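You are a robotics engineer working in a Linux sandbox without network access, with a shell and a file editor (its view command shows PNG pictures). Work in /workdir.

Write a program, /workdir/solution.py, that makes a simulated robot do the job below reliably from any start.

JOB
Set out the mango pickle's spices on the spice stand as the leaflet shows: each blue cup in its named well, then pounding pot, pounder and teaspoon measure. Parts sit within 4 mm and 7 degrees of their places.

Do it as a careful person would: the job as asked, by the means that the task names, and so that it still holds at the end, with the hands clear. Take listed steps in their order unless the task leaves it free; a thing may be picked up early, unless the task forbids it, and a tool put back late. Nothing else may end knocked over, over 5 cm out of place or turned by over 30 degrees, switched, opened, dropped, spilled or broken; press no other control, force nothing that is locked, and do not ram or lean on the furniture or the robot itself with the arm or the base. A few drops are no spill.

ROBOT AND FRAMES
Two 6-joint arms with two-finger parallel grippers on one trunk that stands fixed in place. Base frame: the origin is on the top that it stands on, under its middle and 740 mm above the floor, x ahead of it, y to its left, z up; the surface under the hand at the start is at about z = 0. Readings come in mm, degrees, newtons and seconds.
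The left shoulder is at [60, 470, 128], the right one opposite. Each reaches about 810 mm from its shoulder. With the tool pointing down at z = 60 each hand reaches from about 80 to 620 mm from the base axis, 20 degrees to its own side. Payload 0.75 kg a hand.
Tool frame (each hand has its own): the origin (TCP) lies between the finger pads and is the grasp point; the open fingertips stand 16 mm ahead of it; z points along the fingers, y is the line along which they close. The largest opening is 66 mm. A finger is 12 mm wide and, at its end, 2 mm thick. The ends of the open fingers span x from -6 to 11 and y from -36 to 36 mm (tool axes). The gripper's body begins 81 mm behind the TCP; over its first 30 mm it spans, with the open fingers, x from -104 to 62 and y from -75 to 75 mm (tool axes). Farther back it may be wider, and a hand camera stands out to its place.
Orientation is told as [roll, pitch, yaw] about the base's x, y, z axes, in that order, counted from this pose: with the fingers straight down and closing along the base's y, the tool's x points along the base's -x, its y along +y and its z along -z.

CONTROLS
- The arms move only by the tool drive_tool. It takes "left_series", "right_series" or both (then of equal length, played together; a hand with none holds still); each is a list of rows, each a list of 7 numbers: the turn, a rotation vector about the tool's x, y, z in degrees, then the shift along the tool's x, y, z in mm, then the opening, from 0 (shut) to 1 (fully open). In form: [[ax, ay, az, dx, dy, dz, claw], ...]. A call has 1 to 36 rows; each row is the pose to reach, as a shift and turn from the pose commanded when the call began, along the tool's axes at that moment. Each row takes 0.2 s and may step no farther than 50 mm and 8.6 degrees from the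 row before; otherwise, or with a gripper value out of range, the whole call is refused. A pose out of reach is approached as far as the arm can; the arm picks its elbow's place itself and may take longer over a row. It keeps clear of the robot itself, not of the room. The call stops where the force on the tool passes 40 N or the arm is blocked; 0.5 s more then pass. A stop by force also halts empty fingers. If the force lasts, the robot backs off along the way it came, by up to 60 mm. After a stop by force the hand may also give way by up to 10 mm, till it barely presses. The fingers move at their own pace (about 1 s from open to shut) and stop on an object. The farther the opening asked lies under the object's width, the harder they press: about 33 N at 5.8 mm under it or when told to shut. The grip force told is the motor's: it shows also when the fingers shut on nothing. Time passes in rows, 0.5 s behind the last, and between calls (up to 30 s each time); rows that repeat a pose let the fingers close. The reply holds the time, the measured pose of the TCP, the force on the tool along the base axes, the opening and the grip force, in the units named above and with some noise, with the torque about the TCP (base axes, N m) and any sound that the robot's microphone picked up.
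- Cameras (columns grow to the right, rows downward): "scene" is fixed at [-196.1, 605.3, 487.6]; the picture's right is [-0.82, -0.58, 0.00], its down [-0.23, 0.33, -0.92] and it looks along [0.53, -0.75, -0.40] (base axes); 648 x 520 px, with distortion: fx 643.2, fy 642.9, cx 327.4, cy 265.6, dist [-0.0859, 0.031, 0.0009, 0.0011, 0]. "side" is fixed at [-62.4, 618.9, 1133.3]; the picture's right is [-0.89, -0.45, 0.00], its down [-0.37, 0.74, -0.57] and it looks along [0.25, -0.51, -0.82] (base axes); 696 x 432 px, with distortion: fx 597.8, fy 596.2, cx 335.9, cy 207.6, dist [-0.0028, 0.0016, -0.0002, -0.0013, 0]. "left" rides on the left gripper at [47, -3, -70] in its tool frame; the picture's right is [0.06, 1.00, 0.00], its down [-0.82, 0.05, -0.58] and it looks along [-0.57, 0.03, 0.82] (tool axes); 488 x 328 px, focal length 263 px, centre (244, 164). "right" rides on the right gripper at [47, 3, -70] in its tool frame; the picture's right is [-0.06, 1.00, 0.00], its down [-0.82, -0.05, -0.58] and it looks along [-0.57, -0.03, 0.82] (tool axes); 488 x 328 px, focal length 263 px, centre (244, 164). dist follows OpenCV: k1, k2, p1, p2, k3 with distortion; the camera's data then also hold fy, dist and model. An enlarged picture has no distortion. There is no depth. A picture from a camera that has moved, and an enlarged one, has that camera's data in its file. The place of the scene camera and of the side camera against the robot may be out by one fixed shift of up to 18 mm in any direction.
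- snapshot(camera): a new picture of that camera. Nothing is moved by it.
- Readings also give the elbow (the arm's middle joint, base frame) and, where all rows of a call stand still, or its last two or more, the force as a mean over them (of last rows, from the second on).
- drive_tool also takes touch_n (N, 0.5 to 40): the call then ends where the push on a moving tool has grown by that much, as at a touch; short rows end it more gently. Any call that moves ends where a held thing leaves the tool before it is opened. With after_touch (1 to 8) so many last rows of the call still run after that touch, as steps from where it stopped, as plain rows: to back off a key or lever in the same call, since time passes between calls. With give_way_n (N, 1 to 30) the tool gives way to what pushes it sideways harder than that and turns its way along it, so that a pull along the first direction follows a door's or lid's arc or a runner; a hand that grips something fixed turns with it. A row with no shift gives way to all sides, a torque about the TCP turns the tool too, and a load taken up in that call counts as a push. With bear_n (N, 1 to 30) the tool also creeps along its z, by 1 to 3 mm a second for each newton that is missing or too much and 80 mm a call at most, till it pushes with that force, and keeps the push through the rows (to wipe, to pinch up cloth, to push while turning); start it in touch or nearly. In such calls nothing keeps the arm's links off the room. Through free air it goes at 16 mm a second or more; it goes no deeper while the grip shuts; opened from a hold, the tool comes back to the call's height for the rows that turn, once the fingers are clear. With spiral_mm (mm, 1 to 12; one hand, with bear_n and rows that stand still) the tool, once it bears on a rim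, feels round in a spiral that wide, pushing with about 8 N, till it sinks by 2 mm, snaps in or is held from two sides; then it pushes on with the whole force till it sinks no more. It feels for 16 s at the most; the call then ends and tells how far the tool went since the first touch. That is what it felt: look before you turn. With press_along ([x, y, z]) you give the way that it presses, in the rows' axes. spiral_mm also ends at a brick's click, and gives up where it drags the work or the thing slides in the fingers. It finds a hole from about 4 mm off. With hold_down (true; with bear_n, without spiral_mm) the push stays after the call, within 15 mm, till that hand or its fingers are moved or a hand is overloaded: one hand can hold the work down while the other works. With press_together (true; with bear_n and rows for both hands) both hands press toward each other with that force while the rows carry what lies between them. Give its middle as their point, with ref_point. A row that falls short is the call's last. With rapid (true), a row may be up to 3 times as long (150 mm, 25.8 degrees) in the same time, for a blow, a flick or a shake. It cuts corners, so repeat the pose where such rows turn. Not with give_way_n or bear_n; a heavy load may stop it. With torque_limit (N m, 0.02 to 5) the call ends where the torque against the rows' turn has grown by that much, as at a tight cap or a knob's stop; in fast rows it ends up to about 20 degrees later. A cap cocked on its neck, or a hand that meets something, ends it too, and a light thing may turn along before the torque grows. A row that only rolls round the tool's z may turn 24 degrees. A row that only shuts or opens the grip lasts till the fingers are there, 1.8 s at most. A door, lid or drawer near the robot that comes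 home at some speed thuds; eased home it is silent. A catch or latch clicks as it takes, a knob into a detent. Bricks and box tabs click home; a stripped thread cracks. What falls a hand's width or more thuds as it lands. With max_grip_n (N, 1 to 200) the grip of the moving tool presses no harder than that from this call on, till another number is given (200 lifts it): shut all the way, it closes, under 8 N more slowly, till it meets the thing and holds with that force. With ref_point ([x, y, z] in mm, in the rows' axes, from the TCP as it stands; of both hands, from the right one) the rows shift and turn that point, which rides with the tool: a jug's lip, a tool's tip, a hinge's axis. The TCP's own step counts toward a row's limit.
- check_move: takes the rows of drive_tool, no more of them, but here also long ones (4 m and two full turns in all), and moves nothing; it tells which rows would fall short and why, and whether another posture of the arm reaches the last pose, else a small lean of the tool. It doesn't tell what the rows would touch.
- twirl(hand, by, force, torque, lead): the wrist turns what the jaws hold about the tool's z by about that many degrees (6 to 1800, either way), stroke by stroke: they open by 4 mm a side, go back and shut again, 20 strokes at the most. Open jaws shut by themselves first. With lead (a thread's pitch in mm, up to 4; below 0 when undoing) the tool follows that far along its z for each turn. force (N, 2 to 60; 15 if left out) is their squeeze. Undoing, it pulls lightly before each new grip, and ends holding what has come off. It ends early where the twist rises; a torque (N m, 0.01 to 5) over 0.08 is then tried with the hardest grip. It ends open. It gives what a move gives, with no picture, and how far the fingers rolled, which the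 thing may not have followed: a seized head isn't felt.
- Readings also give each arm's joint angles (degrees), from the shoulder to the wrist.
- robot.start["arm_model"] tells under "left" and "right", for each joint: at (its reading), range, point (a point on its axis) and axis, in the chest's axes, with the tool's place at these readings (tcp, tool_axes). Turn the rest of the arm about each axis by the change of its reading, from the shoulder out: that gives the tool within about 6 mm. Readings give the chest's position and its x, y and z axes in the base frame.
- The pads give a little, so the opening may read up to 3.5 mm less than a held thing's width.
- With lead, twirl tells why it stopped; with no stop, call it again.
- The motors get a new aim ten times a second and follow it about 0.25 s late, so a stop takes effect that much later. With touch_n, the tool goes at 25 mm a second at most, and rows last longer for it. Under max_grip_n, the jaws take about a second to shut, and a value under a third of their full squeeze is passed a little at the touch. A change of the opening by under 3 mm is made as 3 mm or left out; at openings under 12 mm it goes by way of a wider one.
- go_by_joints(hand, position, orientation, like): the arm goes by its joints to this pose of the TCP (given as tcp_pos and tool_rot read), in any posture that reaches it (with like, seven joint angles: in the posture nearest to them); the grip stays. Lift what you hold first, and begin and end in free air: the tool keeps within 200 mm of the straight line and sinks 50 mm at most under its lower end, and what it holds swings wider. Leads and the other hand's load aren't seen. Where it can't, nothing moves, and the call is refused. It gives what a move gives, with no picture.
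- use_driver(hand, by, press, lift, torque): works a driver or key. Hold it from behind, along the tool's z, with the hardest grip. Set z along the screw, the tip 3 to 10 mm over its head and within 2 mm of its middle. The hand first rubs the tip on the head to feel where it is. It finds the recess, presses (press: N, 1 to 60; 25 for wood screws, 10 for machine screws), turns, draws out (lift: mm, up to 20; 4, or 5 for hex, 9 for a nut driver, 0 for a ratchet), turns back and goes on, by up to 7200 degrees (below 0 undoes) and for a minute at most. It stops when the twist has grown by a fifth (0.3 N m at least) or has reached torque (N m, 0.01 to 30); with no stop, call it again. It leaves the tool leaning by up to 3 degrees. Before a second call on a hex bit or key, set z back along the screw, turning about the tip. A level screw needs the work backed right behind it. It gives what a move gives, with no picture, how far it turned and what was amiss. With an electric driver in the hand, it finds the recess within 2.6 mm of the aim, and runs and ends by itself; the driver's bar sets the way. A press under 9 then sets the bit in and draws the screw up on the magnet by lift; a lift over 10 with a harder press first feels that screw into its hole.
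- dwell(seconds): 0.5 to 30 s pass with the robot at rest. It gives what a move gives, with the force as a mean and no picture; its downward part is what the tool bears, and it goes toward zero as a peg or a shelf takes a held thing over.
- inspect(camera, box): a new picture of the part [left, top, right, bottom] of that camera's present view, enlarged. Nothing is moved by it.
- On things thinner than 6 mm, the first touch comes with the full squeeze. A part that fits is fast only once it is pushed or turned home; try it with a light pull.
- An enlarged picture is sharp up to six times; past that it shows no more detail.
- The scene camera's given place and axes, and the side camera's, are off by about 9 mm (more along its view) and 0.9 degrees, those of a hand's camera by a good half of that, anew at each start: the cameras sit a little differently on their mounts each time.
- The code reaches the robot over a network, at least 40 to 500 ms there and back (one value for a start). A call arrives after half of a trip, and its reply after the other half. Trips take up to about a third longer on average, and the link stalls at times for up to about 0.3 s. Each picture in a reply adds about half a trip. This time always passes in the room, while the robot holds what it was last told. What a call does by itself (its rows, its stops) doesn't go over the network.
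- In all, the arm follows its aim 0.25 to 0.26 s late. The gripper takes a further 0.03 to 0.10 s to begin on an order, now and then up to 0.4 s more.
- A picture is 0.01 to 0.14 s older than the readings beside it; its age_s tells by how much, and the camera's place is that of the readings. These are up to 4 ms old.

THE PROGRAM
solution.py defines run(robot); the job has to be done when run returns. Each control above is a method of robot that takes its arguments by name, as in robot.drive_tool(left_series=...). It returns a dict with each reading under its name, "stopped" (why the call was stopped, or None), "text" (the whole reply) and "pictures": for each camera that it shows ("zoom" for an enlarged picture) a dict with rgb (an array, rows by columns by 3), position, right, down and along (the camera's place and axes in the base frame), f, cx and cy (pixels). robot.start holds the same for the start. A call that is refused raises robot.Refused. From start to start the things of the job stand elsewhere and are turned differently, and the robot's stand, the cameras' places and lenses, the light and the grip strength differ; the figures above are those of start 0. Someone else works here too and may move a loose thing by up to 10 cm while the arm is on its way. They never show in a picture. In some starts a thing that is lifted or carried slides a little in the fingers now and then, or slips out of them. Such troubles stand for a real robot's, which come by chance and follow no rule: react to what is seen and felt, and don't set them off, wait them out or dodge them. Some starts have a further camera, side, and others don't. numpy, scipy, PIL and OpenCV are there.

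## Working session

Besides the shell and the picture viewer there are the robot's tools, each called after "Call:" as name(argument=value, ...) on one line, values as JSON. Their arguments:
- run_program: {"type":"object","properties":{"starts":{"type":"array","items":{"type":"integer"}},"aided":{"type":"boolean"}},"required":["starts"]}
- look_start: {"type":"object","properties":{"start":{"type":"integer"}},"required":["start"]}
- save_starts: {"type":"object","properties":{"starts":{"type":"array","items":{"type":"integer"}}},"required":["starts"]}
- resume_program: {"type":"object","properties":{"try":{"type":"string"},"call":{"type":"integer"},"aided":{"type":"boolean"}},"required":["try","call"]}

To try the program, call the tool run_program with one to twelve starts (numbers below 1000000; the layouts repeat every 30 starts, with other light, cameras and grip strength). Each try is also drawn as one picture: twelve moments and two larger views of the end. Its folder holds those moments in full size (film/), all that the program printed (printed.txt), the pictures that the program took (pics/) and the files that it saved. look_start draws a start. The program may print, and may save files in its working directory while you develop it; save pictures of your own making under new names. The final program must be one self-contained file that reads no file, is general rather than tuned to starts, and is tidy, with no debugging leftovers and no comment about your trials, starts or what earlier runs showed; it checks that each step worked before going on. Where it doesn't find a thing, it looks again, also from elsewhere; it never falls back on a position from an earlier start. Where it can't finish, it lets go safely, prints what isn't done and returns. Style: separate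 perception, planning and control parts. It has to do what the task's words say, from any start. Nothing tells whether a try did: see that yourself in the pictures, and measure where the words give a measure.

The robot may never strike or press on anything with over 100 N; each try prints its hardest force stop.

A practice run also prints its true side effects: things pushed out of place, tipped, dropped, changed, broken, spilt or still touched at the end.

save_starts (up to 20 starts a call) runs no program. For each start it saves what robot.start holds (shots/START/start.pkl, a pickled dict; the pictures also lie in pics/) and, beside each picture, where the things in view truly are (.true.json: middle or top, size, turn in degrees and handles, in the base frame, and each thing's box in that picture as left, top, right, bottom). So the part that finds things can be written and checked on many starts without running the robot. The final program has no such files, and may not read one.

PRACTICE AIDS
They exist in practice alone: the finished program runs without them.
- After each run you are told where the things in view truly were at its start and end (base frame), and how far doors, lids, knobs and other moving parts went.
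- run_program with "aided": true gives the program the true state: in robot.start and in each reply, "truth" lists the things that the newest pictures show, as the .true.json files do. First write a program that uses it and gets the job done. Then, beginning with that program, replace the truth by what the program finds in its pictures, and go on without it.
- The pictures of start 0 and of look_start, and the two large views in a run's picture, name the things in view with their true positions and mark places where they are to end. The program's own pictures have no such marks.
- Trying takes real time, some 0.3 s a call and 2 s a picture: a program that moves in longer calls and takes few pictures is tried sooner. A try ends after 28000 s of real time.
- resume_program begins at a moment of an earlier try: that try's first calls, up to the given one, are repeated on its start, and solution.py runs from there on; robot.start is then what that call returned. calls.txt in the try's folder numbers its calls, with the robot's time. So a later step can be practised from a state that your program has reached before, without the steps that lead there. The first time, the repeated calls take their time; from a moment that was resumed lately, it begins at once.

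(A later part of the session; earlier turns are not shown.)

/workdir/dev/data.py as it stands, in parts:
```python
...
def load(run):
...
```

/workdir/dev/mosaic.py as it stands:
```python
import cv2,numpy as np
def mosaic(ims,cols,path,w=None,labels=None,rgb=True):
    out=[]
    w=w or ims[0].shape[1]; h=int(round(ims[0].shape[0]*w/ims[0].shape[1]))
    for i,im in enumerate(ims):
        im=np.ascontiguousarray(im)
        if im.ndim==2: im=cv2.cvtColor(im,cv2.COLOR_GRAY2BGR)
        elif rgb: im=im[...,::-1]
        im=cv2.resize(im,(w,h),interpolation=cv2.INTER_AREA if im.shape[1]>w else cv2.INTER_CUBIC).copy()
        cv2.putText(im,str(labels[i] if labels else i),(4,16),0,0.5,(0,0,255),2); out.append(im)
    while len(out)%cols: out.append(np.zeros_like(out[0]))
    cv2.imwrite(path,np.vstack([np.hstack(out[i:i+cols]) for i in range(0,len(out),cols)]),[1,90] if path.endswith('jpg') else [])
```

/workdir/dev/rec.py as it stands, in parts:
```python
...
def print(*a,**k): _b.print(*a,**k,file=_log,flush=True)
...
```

```bash
cd /workdir; cat src/e_control.py; cat dev/trace.py dev/rec.py dev/rep.py dev/show.py build.py
```

```text
# ======================================================================================
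# Control: moving soft, sticky arms to true poses
# ======================================================================================

class Setback(Exception):
    """A step that did not work out."""


def read_pose(reply, hand):
    roll, pitch, yaw = np.array(reply[f"{hand}_tool_rot"]) * DEG
    return tool_pose(reply[f"{hand}_tcp_pos"], yaw, pitch, roll)


class Play:
    """Learns how far each joint stays behind its command: sag, and friction against its motion."""
    SAG = np.array([0, -1.0, -1.0, 0, 0, 0]) * DEG
    FRICTION = np.array([0.25, 0.55, 0.45, 0.13, 0.06, 0.28]) * DEG
    SCATTER = np.array([[0.09], [0.12], [0.2], [0.14], [0.2], [0.16]]) * DEG

    def __init__(self):
        self.terms = np.c_[self.SAG, np.zeros(6), self.FRICTION]
        self.covariance = np.tile(np.diag([0.5, 0.2, 0.15]) ** 2 * DEG ** 2, (6, 1, 1))

    @staticmethod
    def _causes(joints, sense):
        return np.stack(np.broadcast_arrays(gravity_load(joints), 1.0, sense), -1)

    def lag(self, joints, sense):
        return (self._causes(joints, sense) * self.terms).sum(-1)

    def forget(self, amount):
        """Allow for a change of posture or load."""
        self.covariance += np.diag([0.0, 1.0, 0.3]) * amount ** 2

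    def learn(self, joints, sense, lag, which):
        causes = self._causes(joints, sense)
        lever = np.einsum("jab,jb->ja", self.covariance, causes)
        gain = which[:, None] * lever / ((lever * causes).sum(1, keepdims=True) + self.SCATTER ** 2)
        self.terms = self.terms + gain * (lag - self.lag(joints, sense))[:, None]
        self.terms[:, 2] = np.maximum(self.terms[:, 2], 0)
        self.covariance = self.covariance - gain[:, :, None] * lever[:, None]


class Arm:
    """One arm with its gripper and camera. Poses are true ones, in the table frame."""

    def __init__(self, robot, hand, calibration):
        self.robot, self.hand, self.calibration = robot, hand, calibration
        self.play, self.claw = Play(), 1.0
        self._take(robot.start)
        self.command = self.reading

    def _take(self, reply):
        self.reply, self.reading = reply, read_pose(reply, self.hand)
        self.opening = reply[f"{self.hand}_gripper_width"]
        self.calibration.note_posture(self.hand, self.reading)

    @property
    def pose(self):
        return self.calibration.tool(self.hand, self.reading)

    def _call(self, control, **arguments):
        try:
            return getattr(self.robot, control)(**arguments)
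        except self.robot.Refused as refusal:
            raise Setback(f"{control} was refused: {refusal}") from refusal

    def wake(self):
        """Command a known pose close to the present one, so that later rows start from it."""
        command = drawn_in(self.hand, raised(self.reading, 10), 575)
        with contextlib.suppress(Setback):
            self._take(self._call("go_by_joints", hand=self.hand, position=command[:3, 3].tolist(),
                                  orientation=(tool_angles(command)[::-1] / DEG).tolist(),
                                  like=self.reply[f"{self.hand}_joint angles"]))
            self.command = self.reading if self.reply["stopped"] else command

    def picture(self):
        picture = self._call("snapshot", camera=self.hand)["pictures"][self.hand]
        return View(self.hand, picture, self.reading, self.opening)

    def _drive(self, commands, **options):
        """Send commanded poses of the base frame as rows."""
        for batch in np.array_split(commands, (len(commands) + 23) // 24):
            rows = np.c_[to_twist(inv(self.command) @ batch) / np.repeat([DEG, 1], 3), np.full(len(batch), self.claw)]
            self._take(self._call("drive_tool", **{f"{self.hand}_series": rows.tolist()}, **options))
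            self.command = self.reading if self.reply["stopped"] else batch[-1]
            if self.reply["stopped"]:
                raise Setback(f"the {self.hand} arm stopped: {self.reply['stopped']}")

    @staticmethod
    def _pace(readings, stride):
        """Poses along a path, one for each row, easing in and out."""
        steps = to_twist(inv(readings[:-1]) @ readings[1:])
        lengths = np.maximum(norm(steps[:, 3:], axis=1) / stride, norm(steps[:, :3], axis=1) / (6 * DEG)) + 1e-6
        count = int(np.ceil(lengths.sum())) + 2
        speeds = np.minimum(np.minimum(np.arange(1, count + 1) / 2, np.arange(count, 0, -1) / 3), 1)
        marks = np.interp(np.cumsum(speeds) / speeds.sum() * lengths.sum(), np.r_[0, np.cumsum(lengths)],
                          np.arange(len(readings)))
        leg = np.minimum(marks.astype(int), len(steps) - 1)
        return readings[leg] @ from_twist(steps[leg] * (marks - leg)[:, None])

    def follow(self, path, stride=30.0, in_touch=False):
        """Go through these poses, leading each joint by its play."""
        readings = np.concatenate([[self.reading], self.calibration.reading_for(self.hand, np.asarray(path))])
        start, goals = (inverse_kinematics(self.hand, poses) for poses in (self.reading, self._pace(readings, stride)))
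        commands, mark, sense = [], start, np.zeros(6)
        for goal in goals:
            moving = np.abs(goal - mark) > 0.04 * DEG
            sense, mark = np.where(moving, np.sign(goal - mark), sense), np.where(moving, goal, mark)
            commands.append(goal + self.play.lag(goal, sense))
        self._drive(forward_kinematics(self.hand, np.array(commands + commands[-1:])))
        if not in_touch:
            joints = inverse_kinematics(self.hand, self.reading)
            self.play.forget(0.015 * DEG + min(0.002 * norm(joints - start), 0.08 * DEG))
            self.play.learn(joints, sense, commands[-1] - joints, sense != 0)

    def settle(self, goal, tolerance, point=FINGERTIP):
        """Close in on a pose until this point of the tool is within the tolerance sideways."""
        for _ in range(6):
            miss = (carry(self.pose, [point]) - carry(goal, [point]))[0]
            if norm(miss[:2]) < tolerance and abs(miss[2]) < 1.2 and angle_between(self.pose, goal) < 0.7 * DEG:
                return
            self.follow([goal], 10)

    def rise(self, height, stride=12.0):
        """Go straight up, or as nearly so as the arm reaches."""
        reading = drawn_in(self.hand, raised(self.reading, height), 596)
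        self.follow([self.calibration.tool(self.hand, reading)], stride)

    def touch_down(self, depth):
        """Go straight down by this much, or till something is felt."""
        steps = np.linspace(0, -depth, int(abs(depth) / 5) + 3)[1:]
        self._drive(np.array([raised(self.command, step) for step in steps]), touch_n=12)

    def set_opening(self, width, **options):
        self.claw = float(np.clip(width / FULL_OPENING, 0, 1))
        self._drive(np.array([self.command] * 6), **options)
        self.play.forget(0.2 * DEG)
_Job=Job
class Job(_Job):
    def __init__(s,robot):
        s.robot=robot; s.views=[]; s.c=None; s.truth={}; robot.job=s; s.events=[]; super().__init__(robot)
    def _truth(s):
        for n,k,r in [(0,0,s.robot.start)]+s.robot.calls[-3:]:
            for t in r.get('truth') or []:
                if t['name']=='spice stand' or t['name']=='spice work board': s.c=np.array(t['centre'][:2])
                elif t['name']=='brass pounder' and s.c is None: s.c=np.array(t['centre'][:2])-[40,285]
                nm=[n for n in ORDER if n in t['name'].replace('pounding','')]
                if nm: s.truth[nm[0]]=t
    def look(s,arm):
        import sys,copy
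        view=arm.picture()
        if not s.mounted[arm.hand]: s.mounted[arm.hand]=s.scene.learn_mount(view)
        before=[(p.name,p.pose,p.grip) for p in s.scene.parts]; sure=[p.sure for p in s.scene.parts]
        cal=(s.calibration.state.copy(),s.calibration.covariance.copy())
        seen=s.scene.observe(view); s._truth(); d,f,_=s.scene.last; fr=sys._getframe(1); tag=fr.f_code.co_name
        if tag=='view': tag=fr.f_back.f_code.co_name
        s.views.append(dict(tag=tag,name=getattr(s,'now',''),hand=arm.hand,call=len(s.robot.calls)-1,reading=view.reading,opening=view.opening,pose=view.pose,mount=s.calibration.mount(arm.hand),stand=s.calibration.stand(),tool=arm.pose,before=before,sure=sure,cal=cal,after=[(p.name or 'salt',p.pose,p.grip,p in seen) for p in s.scene.parts],white=np.median(np.concatenate(s.scene.whites[arm.hand]),0),ok=True))
        p=s.scene.part(getattr(s,'now','?')); x=''
        if p:
            x=f'{"S" if p in seen else "-"} {p.pose[:3,3]} yaw {yaw_of(p.pose)/DEG:.1f} lean {lean_of(p.pose)/DEG:.1f}'
            if p.shape is CUP and p.grip is None: x+=f' lab {p.label.doubt/DEG:.1f}'
            if p.grip is not None: x+=f' pad {carry(p.grip,[GRASPS[p.shape][0]])[0]-PAD}'
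            t=s.truth.get(p.name)
            if t and s.c is not None: x+=f' | err {p.middle-t["centre"]+np.r_[s.c,0]} z {t["foot_top_z"][0]} yaw {wrap((t["yaw"]+(180 if p.shape is SPOON else 90))*DEG)/DEG:.0f} tilt {t["tilt"]}'
        print(f'{len(s.views)-1:3d} c{len(s.robot.calls)} {arm.hand[0]} {tag:10s} reg',None if f is None else f'{f.seen:.0f}/{f.support:.2f}',f'n{len(s.scene.parts)} w{arm.opening:.1f}',x)
        return seen
    def set_out(s,name):
        s.now=name; print('==',name); return super().set_out(name)
    def pick(s,arm,part,hold):
        print(' pick',arm.hand,part.name,'tool',tool_angles(part.pose@hold)/DEG); super().pick(arm,part,hold); print(' held',arm.opening,arm.reply[arm.hand+'_grasp_force'])
    def put(s,arm,part,place):
        print(' put',place[:3,3],'tool',tool_angles(place@inv(part.grip))/DEG); super().put(arm,part,place)
_run=run
def run(robot):
    robot=Recorder(robot)
    try: _run(robot)
    finally: robot.save(views=robot.job.views,c=robot.job.c,truth=robot.job.truth); _b.print('pictures',len(robot.job.views),'calls',len(robot.calls))
import builtins as _b
_log=open('log.txt','w')
def print(*a,**k): _b.print(*a,**k,file=_log,flush=True)
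import pickle as _pickle, time as _time
class Recorder:
    def __init__(s,robot):
        s._r=robot; s.start=robot.start; s.Refused=robot.Refused; s.calls=[]
    def __getattr__(s,n):
        def f(**k):
            r=getattr(s._r,n)(**k); s.calls.append((n,k,r))
            if r.get('stopped'): print('   STOP',len(s.calls),r['stopped'])
            return r
        return f
    def save(s,**extra): _pickle.dump(dict(start=s.start,calls=s.calls,**extra),open('log.pkl','wb'))
np.set_printoptions(linewidth=200,formatter={'float_kind':lambda x:'%.1f'%x})
"""python rep.py prefix: one line per try: final errors by truth, plus notable events"""
from data import *
import re,os
for d in sorted(glob.glob(f'../runs/{sys.argv[1]}_*'),key=lambda d:int(d.split('start')[1])):
    if not os.path.exists(d+'/log.pkl'): print(d,'no log'); continue
    D=pickle.load(open(d+'/log.pkl','rb')); L=open(d+'/log.txt').read().splitlines(); out=[]
    ev=[l.strip()[:70] for l in L if re.match(r'\s+STOP|\w+: |Stopped|Not in',l)]
    slid=[]
    for l in L:
        m=re.search(r'pad \[([^\]]*)\]',l)
        if m and norm(np.array(m.group(1).split(),float))>3: slid.append(l.split()[0])
    miss=[l.split()[0] for l in L if re.search(r' w[\d.]+ - ',l) and re.search(' (pick|align|put|let_go) ',l)]
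    print(d.split('_')[-1],len(D['views']),'views',sum(' pick ' in l[:7] for l in L),'picks',ev,'slid',','.join(slid),'unseen',','.join(miss))
"""python show.py run idx,idx,... [width]: pictures of a traced run with the believed outlines"""
from data import *
def views(run):
    D=pickle.load(open(f'../runs/{run}/log.pkl','rb')); out=[]; truth={}; k=0
    for d in D['views']:
        r=D['calls'][d['call']][2]; p=r['pictures'][d['hand']]; v=View(d['hand'],p,d['reading'],d['opening']); v.pose=d['pose']; v.mask_fingers(d['mount']); v.raw=p['rgb']; v.d=d; v.tag=d['tag']
        for t in r.get('truth') or []:
            if short(t['name']): truth[short(t['name'])]=t
        v.truth=dict(truth); v.c=D['c']; out.append(v)
    return out
def overlay(v,k=1.5):
    im=cv2.resize(v.raw,None,fx=k,fy=k,interpolation=cv2.INTER_CUBIC)
    dots(im,v.pixels(stand_edges(v.pose[:3,3])[0]),(0,255,255),k,1 if k>2 else 0)
    for n,p,g,seen in v.d['after']:
        pts=outline(SHAPES[n],(inv(p)@v.pose)[:3,3])[0]; dots(im,v.pixels(carry(p,pts)),(0,255,0) if seen else (255,0,255),k,1)
    return im
if __name__=='__main__':
    V=views(sys.argv[1]); I=[int(i) for i in sys.argv[2].split(',')]; w=int(sys.argv[3]) if sys.argv[3:] else 610
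    mosaic([overlay(V[i],w/488) for i in I],min(len(I),1850//w),'../view/a.jpg',w,[f"{i} {V[i].hand} {V[i].tag} {V[i].d['name']}" for i in I])
"""python build.py [tail.py]: joins src/*.py into solution.py; a tail (dev only) is appended."""
import glob,sys
text=''.join(open(f).read() for f in sorted(glob.glob('/workdir/src/*.py')))
open('/workdir/dev/sol.py','w').write(text)
for t in sys.argv[1:]: text+='\n\n'+open(t).read()
open('/workdir/solution.py','w').write(text)
```

```bash
cd /workdir; sed -n '/== pounder/,/== spoon/p' runs/018_start1/log.txt | head -70 | cut -c1-190
```

```text
== pounder
 pick left pounder tool [60.0 0.0 0.0]
 86 c274 l pick       reg 0/0.00 n8 w42.4 S [40.1 286.7 6.9] yaw -0.0 lean 0.0 | err [0.1 1.7 -1.1] z 8.0 yaw 0 tilt 0
 87 c278 l pick       reg 0/0.00 n8 w42.4 S [40.0 286.8 7.3] yaw 0.0 lean 0.0 | err [-0.0 1.8 -0.7] z 8.0 yaw 0 tilt 0
 held 18.0 33.3
 put [-78.0 78.0 18.0] tool [60.0 0.0 0.0]
 88 c285 l align      reg 66/0.95 n8 w18.0 S [-80.3 76.5 56.2] yaw -0.3 lean 0.8 pad [-0.1 -0.1 0.4] | err [0.2 0.1 0.2] z 56.0 yaw 0 tilt 0
 89 c287 l align      reg 72/0.97 n8 w18.0 S [-78.2 77.3 43.2] yaw 0.1 lean 0.2 pad [-0.1 -0.0 0.5] | err [-0.2 0.5 0.2] z 43.0 yaw 0 tilt 0
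 90 c291 l lower      reg 71/0.98 n8 w18.0 S [-77.2 77.4 39.4] yaw -0.0 lean 0.2 pad [-0.0 -0.0 0.3] | err [-0.3 0.4 0.4] z 39.0 yaw 0 tilt 0
 91 c293 l align      reg 71/0.98 n8 w18.0 S [-78.6 79.1 42.0] yaw 0.0 lean 0.2 pad [-0.4 0.0 0.8] | err [0.5 1.1 -1.0] z 42.0 yaw 0 tilt 1
 92 c301 l lower      reg 71/0.98 n8 w18.0 S [-78.2 78.1 38.9] yaw 0.1 lean 0.1 pad [-0.3 0.1 0.8] | err [-0.3 0.1 -0.1] z 39.0 yaw 0 tilt 1
 93 c303 l align      reg 66/0.98 n8 w18.0 S [-79.2 79.4 44.5] yaw -0.2 lean 0.2 pad [-0.6 0.1 1.2] | err [-0.1 0.3 -0.5] z 45.0 yaw 0 tilt 1
 94 c310 l lower      reg 70/0.99 n8 w18.0 S [-56.7 110.3 49.5] yaw -2.7 lean 25.3 pad [1.3 -0.3 -2.4] | err [9.2 14.1 7.4] z 37.0 yaw 0 tilt 1
 95 c312 l align      reg 60/0.98 n8 w18.0 S [-74.9 81.2 38.1] yaw -0.5 lean 2.4 pad [-3.5 -0.2 3.3] | err [8.5 12.7 -5.9] z 42.0 yaw 0 tilt 14
 96 c316 l align      reg 64/0.96 n8 w18.0 S [-78.6 77.2 34.5] yaw -0.1 lean 0.4 pad [-7.0 -0.3 10.9] | err [8.0 12.0 -14.5] z 47.0 yaw 1 tilt 16
 97 c323 l align      reg 68/0.96 n8 w18.0 S [-78.0 76.8 42.4] yaw -0.2 lean 0.7 pad [-7.7 -0.1 12.1] | err [8.5 12.1 -15.6] z 56.0 yaw 0 tilt 17
 98 c331 l lower      reg 68/0.96 n8 w18.0 S [-78.2 76.9 36.0] yaw -0.1 lean 0.4 pad [-7.9 0.0 12.4] | err [8.5 11.9 -16.0] z 50.0 yaw 1 tilt 16
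 99 c333 l lower      reg 60/0.97 n8 w18.0 S [-77.7 74.9 23.5] yaw 0.3 lean 0.7 pad [-7.8 0.1 12.5] | err [7.5 11.6 -16.5] z 38.0 yaw 1 tilt 17
100 c335 l align      reg 70/0.96 n8 w18.0 S [-79.3 78.5 45.1] yaw -0.0 lean 0.5 pad [-7.8 0.1 12.5] | err [8.2 11.4 -15.9] z 59.0 yaw 1 tilt 16
101 c337 l lower      reg 68/0.96 n8 w18.0 S [-78.7 77.2 36.3] yaw -0.1 lean 0.4 pad [-7.8 0.1 12.4] | err [7.9 11.3 -16.7] z 50.0 yaw 1 tilt 16
102 c339 l lower      reg 59/0.97 n8 w18.0 S [-78.3 74.1 24.2] yaw 0.4 lean 1.0 pad [-7.5 0.1 12.3] | err [7.3 9.9 -15.8] z 38.0 yaw 1 tilt 16
103 c341 l align      reg 72/0.96 n8 w18.0 S [-78.6 79.9 45.7] yaw 0.0 lean 0.4 pad [-7.4 -0.0 12.2] | err [8.2 10.7 -16.3] z 59.0 yaw 1 tilt 15
104 c344 l lower      reg 68/0.97 n8 w18.0 S [-78.4 78.8 36.1] yaw -0.1 lean 0.1 pad [-7.4 -0.0 12.1] | err [8.4 9.8 -15.9] z 50.0 yaw 0 tilt 15
105 c346 l lower      reg 59/0.98 n8 w18.0 S [-79.0 74.9 33.6] yaw -0.1 lean 1.2 pad [-3.6 0.1 3.9] | err [7.8 9.7 -6.4] z 38.0 yaw 0 tilt 15
106 c348 l align      reg 70/0.96 n8 w18.4 S [-77.6 80.5 46.3] yaw -0.3 lean 0.4 pad [-2.9 -0.2 2.9] | err [8.4 9.2 -5.7] z 49.0 yaw 0 tilt 13
107 c352 l lower      reg 64/0.96 n8 w18.4 S [-78.7 80.5 36.0] yaw -0.1 lean 0.2 pad [-2.9 -0.2 2.7] | err [7.4 9.3 -5.0] z 39.0 yaw 0 tilt 13
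108 c354 l lower      reg 60/0.96 n8 w18.4 S [-81.8 65.4 38.5] yaw 0.0 lean 3.4 pad [-1.0 -0.3 0.8] | err [6.2 3.4 -2.6] z 39.0 yaw 0 tilt 10
pounder: it does not go down into its place
 put [40.3 284.7 8.1] tool [60.7 24.8 1.5]
109 c357 l align      reg 0/0.00 n8 w18.4 S [42.7 285.4 41.3] yaw 0.2 lean 0.9 pad [-0.9 -0.4 0.4] | err [6.1 4.8 -2.7] z 42.0 yaw 0 tilt 8
110 c359 l align      reg 0/0.00 n8 w18.4 S [41.3 284.4 33.1] yaw 0.1 lean 0.5 pad [-0.9 -0.4 0.4] | err [6.9 5.1 -1.9] z 34.0 yaw 0 tilt 8
111 c362 l lower      reg 0/0.00 n8 w18.4 S [40.4 282.5 25.7] yaw -0.1 lean 0.3 pad [-0.8 -0.4 0.3] | err [6.3 4.8 -2.3] z 27.0 yaw 0 tilt 8
112 c364 l lower      reg 0/0.00 n8 w18.0 S [47.6 277.0 25.5] yaw 0.7 lean 2.6 pad [0.5 -0.9 -2.7] | err [8.5 2.1 -2.5] z 27.0 yaw 0 tilt 11
113 c366 l align      reg 0/0.00 n8 w18.0 S [40.0 285.4 36.5] yaw -0.1 lean 0.5 pad [0.7 -0.9 -3.0] | err [9.6 2.4 -3.5] z 39.0 yaw -1 tilt 11
114 c368 l align      reg 0/0.00 n8 w18.0 S [39.8 285.4 31.9] yaw -0.2 lean 0.1 pad [0.6 -0.9 -3.0] | err [8.8 2.4 -3.1] z 33.0 yaw -1 tilt 12
115 c373 l lower      reg 0/0.00 n8 w18.0 S [40.4 285.2 25.8] yaw 0.3 lean 0.5 pad [0.6 -0.9 -2.8] | err [9.0 1.5 -2.2] z 27.0 yaw -1 tilt 11
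116 c375 l lower      reg 0/0.00 n8 w17.6 S [41.1 277.3 25.9] yaw 0.6 lean 1.7 pad [2.2 -1.2 -5.5] | err [8.1 -1.2 -2.1] z 27.0 yaw -2 tilt 11
117 c377 l align      reg 0/0.00 n8 w17.2 S [39.2 285.5 35.2] yaw -0.0 lean 0.9 pad [2.5 -0.6 -6.0] | err [6.5 -1.0 -1.8] z 36.0 yaw -2 tilt 8
118 c380 l lower      reg 0/0.00 n8 w16.0 S [40.3 285.3 26.0] yaw -0.0 lean 1.0 pad [2.0 -0.5 -7.5] | err [4.7 0.1 -2.0] z 27.0 yaw 0 tilt 6
119 c382 l lower      reg 0/0.00 n8 w16.0 S [42.7 284.7 26.8] yaw 0.4 lean 0.7 pad [3.4 -0.7 -10.1] | err [5.0 -0.6 -1.2] z 26.0 yaw -2 tilt 7
120 c384 l align      reg 0/0.00 n8 w15.2 S [38.7 285.8 34.9] yaw 0.1 lean 0.7 pad [3.4 -0.5 -10.1] | err [4.2 0.2 -1.1] z 35.0 yaw -2 tilt 5
121 c387 l lower      reg 0/0.00 n8 w15.2 S [38.8 285.4 26.3] yaw 0.1 lean 0.7 pad [3.5 -0.5 -10.1] | err [4.4 -1.1 -0.7] z 26.0 yaw -2 tilt 6
122 c389 l lower      reg 0/0.00 n8 w14.4 S [44.1 284.3 25.4] yaw 0.6 lean 1.2 pad [2.6 -0.6 -16.1] | err [4.1 -0.1 -1.6] z 26.0 yaw -21 tilt 5
123 c391 l align      reg 0/0.00 n8 w14.0 S [38.6 289.2 35.5] yaw -0.0 lean 1.8 pad [2.7 -0.4 -16.5] | err [4.5 2.0 -1.5] z 36.0 yaw -22 tilt 4
124 c397 l align      reg 0/0.00 n8 w14.0 S [37.0 287.7 32.0] yaw 0.1 lean 0.3 pad [2.6 -0.4 -16.4] | err [3.9 2.4 -2.0] z 33.0 yaw -22 tilt 5
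125 c402 l lower      reg 0/0.00 n8 w14.0 S [36.5 286.1 26.2] yaw 0.2 lean 0.2 pad [3.0 -0.3 -16.7] | err [3.7 2.3 -0.8] z 26.0 yaw -22 tilt 5
126 c404 l lower      reg 0/0.00 n8 w14.0 S [37.3 278.2 27.0] yaw 0.5 lean 2.0 pad [5.6 -0.7 -20.6] | err [2.2 -1.1 -1.1] z 27.0 yaw -22 tilt 5
127 c406 l align      reg 0/0.00 n8 w13.6 S [38.2 286.4 36.0] yaw -0.1 lean 1.4 pad [5.7 -0.3 -21.0] | err [1.5 -1.6 -1.0] z 36.0 yaw -23 tilt 3
128 c408 l align      reg 0/0.00 n8 w13.6 S [37.9 287.2 31.4] yaw -0.1 lean 0.3 pad [5.8 -0.2 -21.1] | err [1.8 -1.6 -0.6] z 31.0 yaw -23 tilt 5
129 c411 l lower      reg 0/0.00 n8 w13.6 S [38.8 286.1 26.7] yaw 0.3 lean 1.1 pad [5.8 -0.3 -21.0] | err [1.7 -1.9 -1.3] z 27.0 yaw -23 tilt 5
130 c413 l align      reg 0/0.00 n8 w13.6 - [38.2 286.7 35.3] yaw 0.1 lean 0.1 pad [5.8 -0.3 -21.0] | err [1.3 -2.1 -0.7] z 35.0 yaw -23 tilt 6
131 c416 l lower      reg 0/0.00 n8 w13.6 S [40.5 290.6 26.8] yaw 0.3 lean 2.2 pad [5.7 -0.3 -21.0] | err [2.7 -1.3 -1.3] z 27.0 yaw -22 tilt 6
132 c421 l let_go     reg 0/0.00 n8 w29.2 S [39.0 287.3 7.1] yaw 0.0 lean 0.0 | err [-1.0 1.3 -0.9] z 8.0 yaw -22 tilt 0
 pick left pounder tool [60.0 0.0 0.0]
133 c428 l pick       reg 0/0.00 n8 w43.2 S [39.6 287.1 7.3] yaw 0.0 lean 0.0 | err [-0.4 1.1 -0.7] z 8.0 yaw -22 tilt 0
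134 c431 l pick       reg 0/0.00 n8 w43.2 S [39.3 286.9 7.7] yaw -0.0 lean 0.0 | err [-0.7 0.9 -0.3] z 8.0 yaw -22 tilt 0
 held 18.0 33.5
 put [-78.0 78.0 18.0] tool [60.0 0.0 0.0]
135 c436 l align      reg 80/0.96 n8 w18.0 S [-76.5 77.0 57.0] yaw -0.1 lean 1.5 pad [-0.7 -0.0 -0.4] | err [-0.6 0.9 -0.0] z 57.0 yaw -22 tilt 1
136 c443 l align      reg 73/0.99 n8 w18.0 S [-78.3 79.0 42.1] yaw -0.1 lean 0.3 pad [-0.8 0.1 -0.2] | err [-0.2 0.7 0.1] z 42.0 yaw -22 tilt 1
137 c448 l lower      reg 72/0.99 n8 w18.0 S [-77.8 78.0 37.8] yaw -0.0 lean 0.0 pad [-1.0 0.0 0.1] | err [0.2 1.0 -0.2] z 38.0 yaw -22 tilt 0
138 c450 l lower      reg 70/1.00 n8 w18.0 S [-76.2 82.0 17.9] yaw -0.1 lean 3.1 pad [-0.5 -0.1 -0.2] | err [0.9 2.3 -0.1] z 18.0 yaw -22 tilt 0
139 c453 l let_go     reg 78/0.97 n8 w29.2 S [-75.3 83.1 15.3] yaw -0.1 lean 3.1 | err [1.4 3.5 -2.8] z 18.0 yaw -22 tilt 0
140 c456 l locate     reg 100/0.86 n8 w66.0 S [-78.0 78.1 18.4] yaw -0.1 lean 0.0 | err [0.0 1.1 0.4] z 18.0 yaw -22 tilt 0
== spoon
== pounder
== spoon
```

```bash
cd /workdir/dev; cat data.py s5.py; python show.py 018_start1 90,92,94,95,97,138 610; cat > q1.py <<'E'
from data import *
D=pickle.load(open('../runs/018_start1/log.pkl','rb'))
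for i in list(range(283,312))+list(range(436,452)):
    n,k,r=D['calls'][i]
    if n=='drive_tool':
        rows=np.array(k['left_series']); print(i+1,len(rows),rows[-1][3:6].round(1),r['left_tcp_pos'],r['left_wrist_force'],[ (t['centre'],t['tilt']) for t in r.get('truth') or [] if 'pounder' in t['name']])
    else: print(i+1,n,[ (t['centre'],t['tilt']) for t in r.get('truth') or [] if 'pounder' in t['name']])
print(D['c'])
E
python q1.py
```

```text
from sol import *
import pickle,glob,time,sys
from mosaic import mosaic
np.set_printoptions(linewidth=220,suppress=True,precision=2)
RUNS=['007_start0']+[f'010_start{s}' for s in(1,3,5,7)]+[f'011_start{s}' for s in(2,20,26,44,71,109)]
def short(n):
    r=[k for k in ORDER if k in n.replace('pounding','')]; return r[0] if r else None
def true_pose(t,c):
    n=short(t['name']); return upright((*(np.array(t['centre'][:2])-c),t['foot_top_z'][0]),(t['yaw']+(180 if n=='spoon' else 90))*DEG)
def load(run):
    D=pickle.load(open(f'../runs/{run}/log.pkl','rb')); alls=[t for _,_,r in [(0,0,D['start'])]+D['calls'] for t in r.get('truth') or []]
    c=np.array([t for t in alls if t['name']=='brass pounder'][0]['centre'][:2])-[40,285]
    truth={}
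    for t in alls[::-1]:
        if short(t['name']): truth[short(t['name'])]=true_pose(t,c)
    out=[]
    for d in D['views']:
        r=D['calls'][d['call']][2]; p=r['pictures'][d['hand']]; v=View(d['hand'],p,d['reading'],d['opening']); v.pose=d['pose']; v.mask_fingers(d['mount'])
        for t in r['truth']:
            if short(t['name']): truth[short(t['name'])]=true_pose(t,c)
        v.truth=dict(truth); v.tag=d['tag']; v.raw=p['rgb']; v.ok=d['ok']; out.append(v)
    return out
def dots(im,uv,col,k=1,r=1):
    for u in uv:
        if abs(u).max()<2000: cv2.circle(im,tuple(np.round((u+.5)*k-.5).astype(int)),r,col,-1)
def load_tinted(run):
    V=load(run)
    for h in HANDS:
        w=np.median(np.vstack([board_colours(v) for v in V if v.hand==h]),0)
        for v in V:
            if v.hand==h: tint_view(v,w)
    return V
from show import *
import sol
def guesses(v,name):
    k=[b[0] for b in v.d['before']].index(name); _,pose,grip=v.d['before'][k]
    return list(held_guesses(v.d['tool'],grip) if grip is not None else standing_guesses(pose,True))
if __name__=='__main__':
  V=views(sys.argv[1]); name=sys.argv[2]
  for i in sys.argv[3].split(','):
    v=V[int(i)]; tint_view(v,v.d['white'])
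    for p,I in guesses(v,name):
        s,q=fit_part(v,v.free,SHAPES[name],p,I,False); print(i,'%.2f'%s,q[:3,3],'lean %.1f'%(lean_of(q)/DEG))
284 19 [239.8  -4.1 -23.2] [256.1, 13.4, 160.9] [1.6, -3.9, -0.3] [([250.0, 10.0, 109.0], 0)]
285 snapshot [([250.0, 10.0, 109.0], 0)]
286 5 [ 0.2 -0.6 19.9] [257.2, 13.5, 148.4] [0.7, 0.1, -0.5] [([252.0, 10.0, 96.0], 0)]
287 snapshot [([252.0, 10.0, 96.0], 0)]
288 4 [-0.9 -2.2 -3.3] [257.1, 13.6, 148.1] [0.1, 0.4, -2.0] [([252.0, 10.0, 96.0], 0)]
289 4 [-0.2 -0.1 -0.5] [257.2, 13.8, 148.4] [-1.5, 4.4, -3.3] [([252.0, 11.0, 96.0], 1)]
290 5 [-0.6  1.5  2.2] [257.9, 13.2, 144.3] [1.1, -2.1, -1.7] [([253.0, 10.0, 92.0], 0)]
291 snapshot [([253.0, 10.0, 92.0], 0)]
292 5 [ -0.   -0.4 -14.8] [257.0, 14.4, 147.4] [1.0, -1.9, -3.0] [([251.0, 11.0, 95.0], 1)]
293 snapshot [([251.0, 11.0, 96.0], 1)]
294 4 [1.8 0.4 7.2] [257.3, 14.5, 149.2] [-1.3, 1.9, -3.6] [([252.0, 12.0, 97.0], 1)]
295 4 [ 0.1  0.5 -3. ] [257.2, 13.4, 149.3] [1.7, -3.4, -0.5] [([252.0, 10.0, 97.0], 0)]
296 4 [-0.4 -1.1  8. ] [256.9, 14.4, 148.7] [-2.3, 5.3, -2.5] [([251.0, 12.0, 97.0], 1)]
297 4 [-1.5  1.6 -5.9] [256.3, 14.1, 145.2] [1.4, -5.0, -1.6] [([251.0, 11.0, 93.0], 1)]
298 4 [ 0.3 -1.9 -3.9] [256.6, 13.6, 147.5] [0.4, -1.2, -2.1] [([251.0, 11.0, 95.0], 1)]
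299 4 [-0.1 -0.  -0.4] [256.5, 13.8, 149.5] [-0.9, 1.0, -2.8] [([251.0, 11.0, 97.0], 1)]
300 6 [-0.4  1.4 10.8] [257.1, 13.5, 144.3] [1.5, -2.8, -0.6] [([252.0, 11.0, 92.0], 1)]
301 snapshot [([252.0, 11.0, 92.0], 1)]
302 5 [ -0.8  -2.2 -13.8] [256.5, 14.2, 150.1] [0.7, 0.2, -3.6] [([251.0, 12.0, 98.0], 1)]
303 snapshot [([251.0, 12.0, 98.0], 1)]
304 4 [ 2.1  0.2 12.5] [257.6, 13.0, 150.5] [0.1, 0.8, -1.7] [([252.0, 10.0, 98.0], 0)]
305 4 [-0.3  1.9  2.5] [256.8, 13.8, 148.7] [-0.5, 1.1, -1.0] [([251.0, 11.0, 97.0], 1)]
306 4 [ -0.7  -0.7 -11.2] [257.0, 13.6, 148.7] [1.0, -0.8, -4.0] [([251.0, 11.0, 97.0], 1)]
307 4 [ 0.4 -0.7 -1.3] [256.8, 13.7, 150.1] [-0.5, 0.5, -3.2] [([251.0, 11.0, 98.0], 1)]
308 4 [-0.8  1.1  7.3] [257.1, 13.6, 150.2] [0.2, 0.1, -1.6] [([252.0, 11.0, 98.0], 1)]
309 6 [ 1.5  0.5 13.6] [257.4, 12.6, 142.5] [-0.4, 0.3, -1.2] [([252.0, 10.0, 90.0], 1)]
310 snapshot [([252.0, 10.0, 90.0], 1)]
311 8 [ -3.7   2.2 -11.3] [255.3, 16.1, 141.4] [1.0, -2.2, -1.3] [([245.0, 1.0, 97.0], 14)]
312 snapshot [([245.0, 0.0, 97.0], 14)]
437 5 [-1.1 -2.2 20.2] [257.5, 13.2, 146.6] [-0.4, 0.3, -0.3] [([252.0, 10.0, 96.0], 0)]
438 4 [ 3.5  0.1 -4.5] [258.9, 13.6, 146.5] [-1.7, 4.2, -2.5] [([254.0, 12.0, 95.0], 1)]
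439 4 [-1.   2.6 -5.3] [258.3, 13.2, 145.9] [2.4, -2.9, -1.3] [([253.0, 11.0, 95.0], 1)]
440 4 [ 0.1  0.2 -1.1] [258.0, 13.2, 146.0] [1.0, -2.3, -2.0] [([252.0, 11.0, 95.0], 1)]
441 4 [ 0.1  0.1 -0.7] [257.4, 13.1, 144.0] [2.2, -4.5, -2.0] [([252.0, 11.0, 93.0], 1)]
442 4 [-0.5 -2.8 -4.8] [257.4, 13.2, 146.5] [0.5, -0.4, -3.7] [([252.0, 11.0, 95.0], 1)]
443 snapshot [([252.0, 11.0, 95.0], 1)]
444 4 [ 0.4 -0.4 -0.5] [257.9, 12.2, 148.2] [0.2, 0.6, -3.1] [([253.0, 10.0, 97.0], 0)]
445 4 [-1.3  2.   3.4] [257.0, 12.6, 147.8] [1.2, -5.2, -1.6] [([252.0, 10.0, 97.0], 0)]
446 4 [ 1.4 -2.1  2.4] [257.4, 12.7, 149.1] [-1.5, 3.6, -3.2] [([252.0, 11.0, 98.0], 1)]
447 6 [-2.1  0.5 11.9] [257.6, 12.4, 142.6] [1.0, -0.9, -1.3] [([252.0, 10.0, 91.0], 0)]
448 snapshot [([252.0, 10.0, 91.0], 0)]
449 9 [ 2.9  0.9 23.3] [257.4, 12.2, 122.2] [0.6, 0.7, 2.6] [([252.0, 10.0, 71.0], 0)]
450 snapshot [([252.0, 10.0, 71.0], 0)]
451 6 [0. 0. 0.] [257.4, 12.0, 121.0] [0.5, -0.9, 0.4] [([252.0, 10.0, 71.0], 0)]
452 6 [ -1.1  -0.8 -45.4] [257.5, 12.4, 152.9] [0.4, -0.1, -1.8] [([252.0, 10.0, 71.0], 0)]
[330. -67.]
```

View /workdir/view/a.jpg

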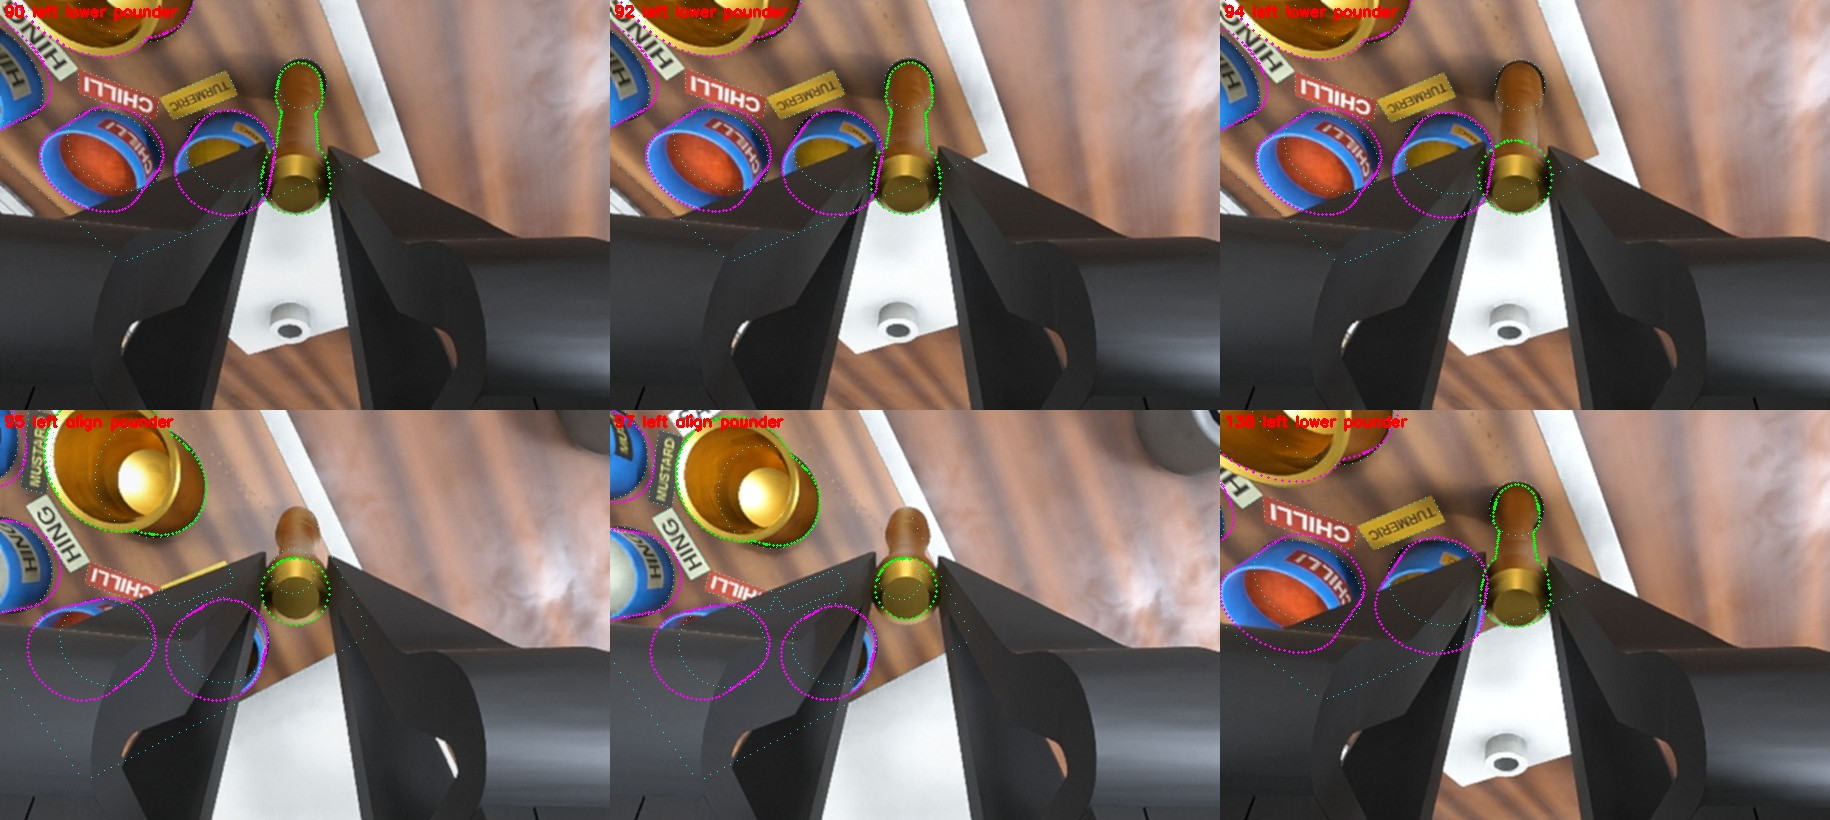

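```bash
cd /workdir/dev; python s5.py 018_start1 pounder 92,94; cd ..; sed -n '/== pounder/,/== spoon/p' runs/018_start10/log.txt | head -24 | cut -c1-190; echo; sed -n '/== hing/,/== mustard/p' runs/018_start6/log.txt | head -50 | cut -c1-190
```

```text
92 0.84 [-78.24  78.14  38.85] lean 0.1
92 0.85 [-78.5   77.62  37.01] lean 1.1
92 0.86 [-78.25  78.13  39.06] lean 0.1
92 0.66 [-78.51  77.58  41.15] lean 1.8
92 0.00 [-89.14  60.68  35.22] lean 15.2
92 0.71 [-72.22  92.89  40.85] lean 9.9
92 0.00 [-86.35  64.79  34.07] lean 12.3
92 0.90 [-55.97 111.9   47.62] lean 24.6
94 0.81 [-77.9   77.48  36.9 ] lean 0.2
94 0.71 [-81.85  73.14  34.98] lean 4.4
94 0.81 [-77.9   77.48  37.06] lean 0.2
94 0.64 [-78.17  76.81  39.34] lean 1.8
94 0.00 [-92.4   54.82  34.51] lean 19.4
94 0.73 [-72.42  91.46  39.2 ] lean 9.6
94 0.00 [-92.45  54.87  33.98] lean 19.7
94 0.93 [-56.71 110.25  49.45] lean 25.3
== pounder
 pick left pounder tool [-10.0 0.0 0.0]
 63 c246 l pick       reg 12/1.00 n8 w42.8 S [40.8 284.4 10.2] yaw -0.0 lean 0.0 | err [0.8 -0.6 2.2] z 8.0 yaw 0 tilt 0
 64 c249 l pick       reg 7/1.00 n8 w42.8 S [40.7 284.7 9.6] yaw -0.0 lean 0.0 | err [0.7 -0.3 1.6] z 8.0 yaw 0 tilt 0
   STOP 251 stopped in row 6 (left hand): the held thing left the tool; the commanded pose is now the measured one
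pounder: the left arm stopped: stopped in row 6 (left hand): the held thing left the tool; the commanded pose is now the measured one
 65 c255 l locate     reg 9/1.00 n8 w65.9 S [40.3 285.2 9.4] yaw -0.0 lean 0.0 | err [0.3 0.2 1.4] z 8.0 yaw -1 tilt 0
 pick left pounder tool [-10.0 0.0 0.0]
 66 c259 l pick       reg 12/0.96 n8 w43.0 S [40.4 284.5 10.1] yaw -0.0 lean 0.0 | err [0.4 -0.5 2.1] z 8.0 yaw -1 tilt 0
 67 c263 l pick       reg 7/1.00 n8 w43.0 S [40.5 284.7 9.7] yaw -0.0 lean 0.0 | err [0.5 -0.3 1.7] z 8.0 yaw -1 tilt 0
 held 18.3 32.8
 put [-78.0 78.0 18.0] tool [-10.0 0.0 0.0]
 68 c267 l align      reg 24/0.89 n8 w18.3 S [-75.0 78.5 51.4] yaw -0.3 lean 1.3 pad [0.9 0.0 -0.3] | err [-0.2 0.1 1.4] z 50.0 yaw -2 tilt 1
 69 c271 l align      reg 20/0.98 n8 w18.3 S [-77.7 78.5 43.5] yaw 0.1 lean 0.4 pad [0.4 0.1 0.3] | err [-0.4 0.4 0.5] z 43.0 yaw -1 tilt 1
 70 c273 l lower      reg 20/0.97 n8 w18.3 S [-77.6 78.5 35.9] yaw -0.1 lean 0.6 pad [0.9 0.1 -0.3] | err [-0.2 0.5 0.9] z 35.0 yaw -1 tilt 0
 71 c275 l lower      reg 20/0.97 n8 w18.3 S [-77.0 78.4 19.2] yaw 0.2 lean 0.4 pad [0.6 0.0 -0.1] | err [-0.4 0.4 1.2] z 18.0 yaw -1 tilt 0
 72 c278 l let_go     reg 60/0.95 n8 w29.2 S [-77.6 78.7 15.6] yaw 0.2 lean 0.0 | err [0.4 0.7 -2.4] z 18.0 yaw -1 tilt 0
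== spoon
== pounder
 83 c315 r locate     reg 42/1.00 n8 w65.9 S [-77.8 78.3 18.6] yaw 0.2 lean 0.0 | err [0.2 0.3 0.6] z 18.0 yaw -1 tilt 0
== spoon

== hing
 32 c121 l read_label reg 0/0.00 n8 w65.9 S [-66.7 302.0 8.4] yaw -134.0 lean 0.0 lab 45.0 | err [0.3 0.0 0.3] z 8.0 yaw -137 tilt 0
 33 c124 l read_label reg 0/0.00 n8 w65.9 S [-66.7 302.4 8.6] yaw -137.0 lean 0.0 lab 2.0 | err [0.3 0.4 0.5] z 8.0 yaw -137 tilt 0
 pick left hing tool [-67.0 -10.0 0.0]
 34 c127 l pick       reg 35/0.87 n8 w65.9 S [-66.7 301.0 8.0] yaw -138.5 lean 0.0 lab 1.5 | err [0.3 -1.0 -0.1] z 8.0 yaw -137 tilt 0
 35 c132 l pick       reg 17/0.99 n8 w65.9 S [-66.7 301.1 8.1] yaw -139.5 lean 0.0 lab 0.5 | err [0.3 -0.9 -0.0] z 8.0 yaw -137 tilt 0
 held 49.1 15.6
 put [-76.0 36.0 40.0] tool [-77.0 -10.0 0.0]
   STOP 135 stopped in row 8 (left hand): the held thing left the tool; the commanded pose is now the measured one
hing: the left arm stopped: stopped in row 8 (left hand): the held thing left the tool; the commanded pose is now the measured one
 36 c139 l locate     reg 41/0.86 n8 w65.9 S [-65.7 275.6 7.8] yaw 0.0 lean 0.0 lab 179.5 | err [0.3 -2.4 -0.3] z 8.0 yaw -138 tilt 0
 37 c141 l read_label reg 0/0.00 n8 w65.9 S [-65.0 275.6 8.1] yaw -177.0 lean 0.0 lab 86.5 | err [1.0 -2.4 -0.0] z 8.0 yaw -138 tilt 0
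 38 c144 l read_label reg 4/0.88 n8 w65.9 S [-65.7 277.2 7.9] yaw -138.0 lean 0.0 lab 1.0 | err [0.3 -0.8 -0.2] z 8.0 yaw -138 tilt 0
 pick left hing tool [-48.0 -10.0 -0.0]
 39 c147 l pick       reg 23/0.83 n8 w65.9 S [-65.8 275.7 8.2] yaw -138.0 lean 0.0 lab 1.0 | err [0.2 -2.3 0.1] z 8.0 yaw -138 tilt 0
 40 c151 l pick       reg 10/1.00 n8 w65.9 S [-65.7 275.4 7.9] yaw -138.5 lean 0.0 lab 0.5 | err [0.3 -2.6 -0.2] z 8.0 yaw -138 tilt 0
 held 49.1 15.5
 put [-76.0 36.0 40.0] tool [-48.0 -10.0 -0.0]
 41 c155 l align      reg 140/0.92 n8 w49.1 S [-74.5 37.1 54.1] yaw -137.8 lean 1.2 pad [-0.3 -0.1 0.4] | err [0.1 0.2 -1.0] z 54.0 yaw -138 tilt 1
 42 c158 l align      reg 145/0.91 n8 w49.1 S [-75.3 36.0 42.9] yaw -138.1 lean 0.1 pad [-0.3 -0.1 0.4] | err [-0.3 0.0 -0.2] z 43.0 yaw -138 tilt 1
 43 c165 l lower      reg 146/0.91 n8 w49.1 S [-76.7 36.6 39.7] yaw -138.1 lean 0.1 pad [-0.3 -0.1 0.4] | err [0.3 -0.4 -0.4] z 40.0 yaw -138 tilt 1
 44 c168 l let_go     reg 185/0.91 n8 w60.1 S [-76.8 36.8 39.5] yaw -138.1 lean 0.0 lab 95.5 | err [0.2 -0.2 -0.6] z 40.0 yaw -138 tilt 0
 45 c171 l read_label reg 135/0.85 n8 w65.9 S [-77.1 36.6 39.4] yaw -138.0 lean 0.0 lab 2.0 | err [-0.1 -0.4 -0.7] z 40.0 yaw -138 tilt 0
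 pick right hing tool [142.0 0.0 0.0]
 46 c176 r pick       reg 42/0.98 n8 w65.5 S [-77.1 36.8 39.1] yaw -138.0 lean 0.0 lab 2.0 | err [-0.1 -0.2 -1.0] z 40.0 yaw -138 tilt 0
 47 c179 r pick       reg 40/0.82 n8 w65.5 S [-76.9 36.7 39.5] yaw -137.5 lean 0.0 lab 1.5 | err [0.1 -0.3 -0.6] z 40.0 yaw -138 tilt 0
 held 48.8 15.4
 put [64.0 0.0 30.0] tool [-80.0 0.0 0.0]
 48 c184 r align      reg 63/0.95 n8 w48.8 S [63.6 1.7 51.5] yaw 0.1 lean 0.7 pad [0.1 -0.1 -1.1] | err [0.6 -0.1 -0.6] z 52.0 yaw 0 tilt 0
 49 c187 r align      reg 64/0.93 n8 w48.8 S [63.6 -0.2 44.1] yaw 0.3 lean 0.2 pad [0.1 -0.1 -1.1] | err [0.6 -0.1 -1.0] z 45.0 yaw 0 tilt 1
 50 c189 r lower      reg 62/0.93 n8 w48.8 S [63.5 -1.1 32.2] yaw -0.2 lean 0.1 pad [-0.3 -0.2 1.9] | err [0.4 -1.1 -0.9] z 33.0 yaw -1 tilt 1
 51 c191 r lower      reg 63/0.94 n8 w48.8 S [64.4 0.5 31.6] yaw 0.2 lean 0.0 pad [-0.4 -0.2 2.0] | err [0.4 -0.5 -1.5] z 32.0 yaw -1 tilt 1
 52 c194 r let_go     reg 83/0.94 n8 w59.7 S [64.4 0.4 28.3] yaw 0.2 lean 0.0 lab 179.5 | err [0.4 -0.6 -1.8] z 30.0 yaw -1 tilt 0
 53 c197 r read_label reg 166/0.91 n8 w65.5 S [65.2 0.8 28.9] yaw -1.0 lean 0.0 lab 5.0 | err [1.2 -0.2 -1.2] z 30.0 yaw -1 tilt 0
 54 c199 r read_label reg 41/0.52 n8 w65.5 S [65.1 0.8 29.3] yaw 0.0 lean 0.0 lab 2.0 | err [1.1 -0.2 -0.8] z 30.0 yaw -1 tilt 0
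== mustard
== hing
== mustard
```

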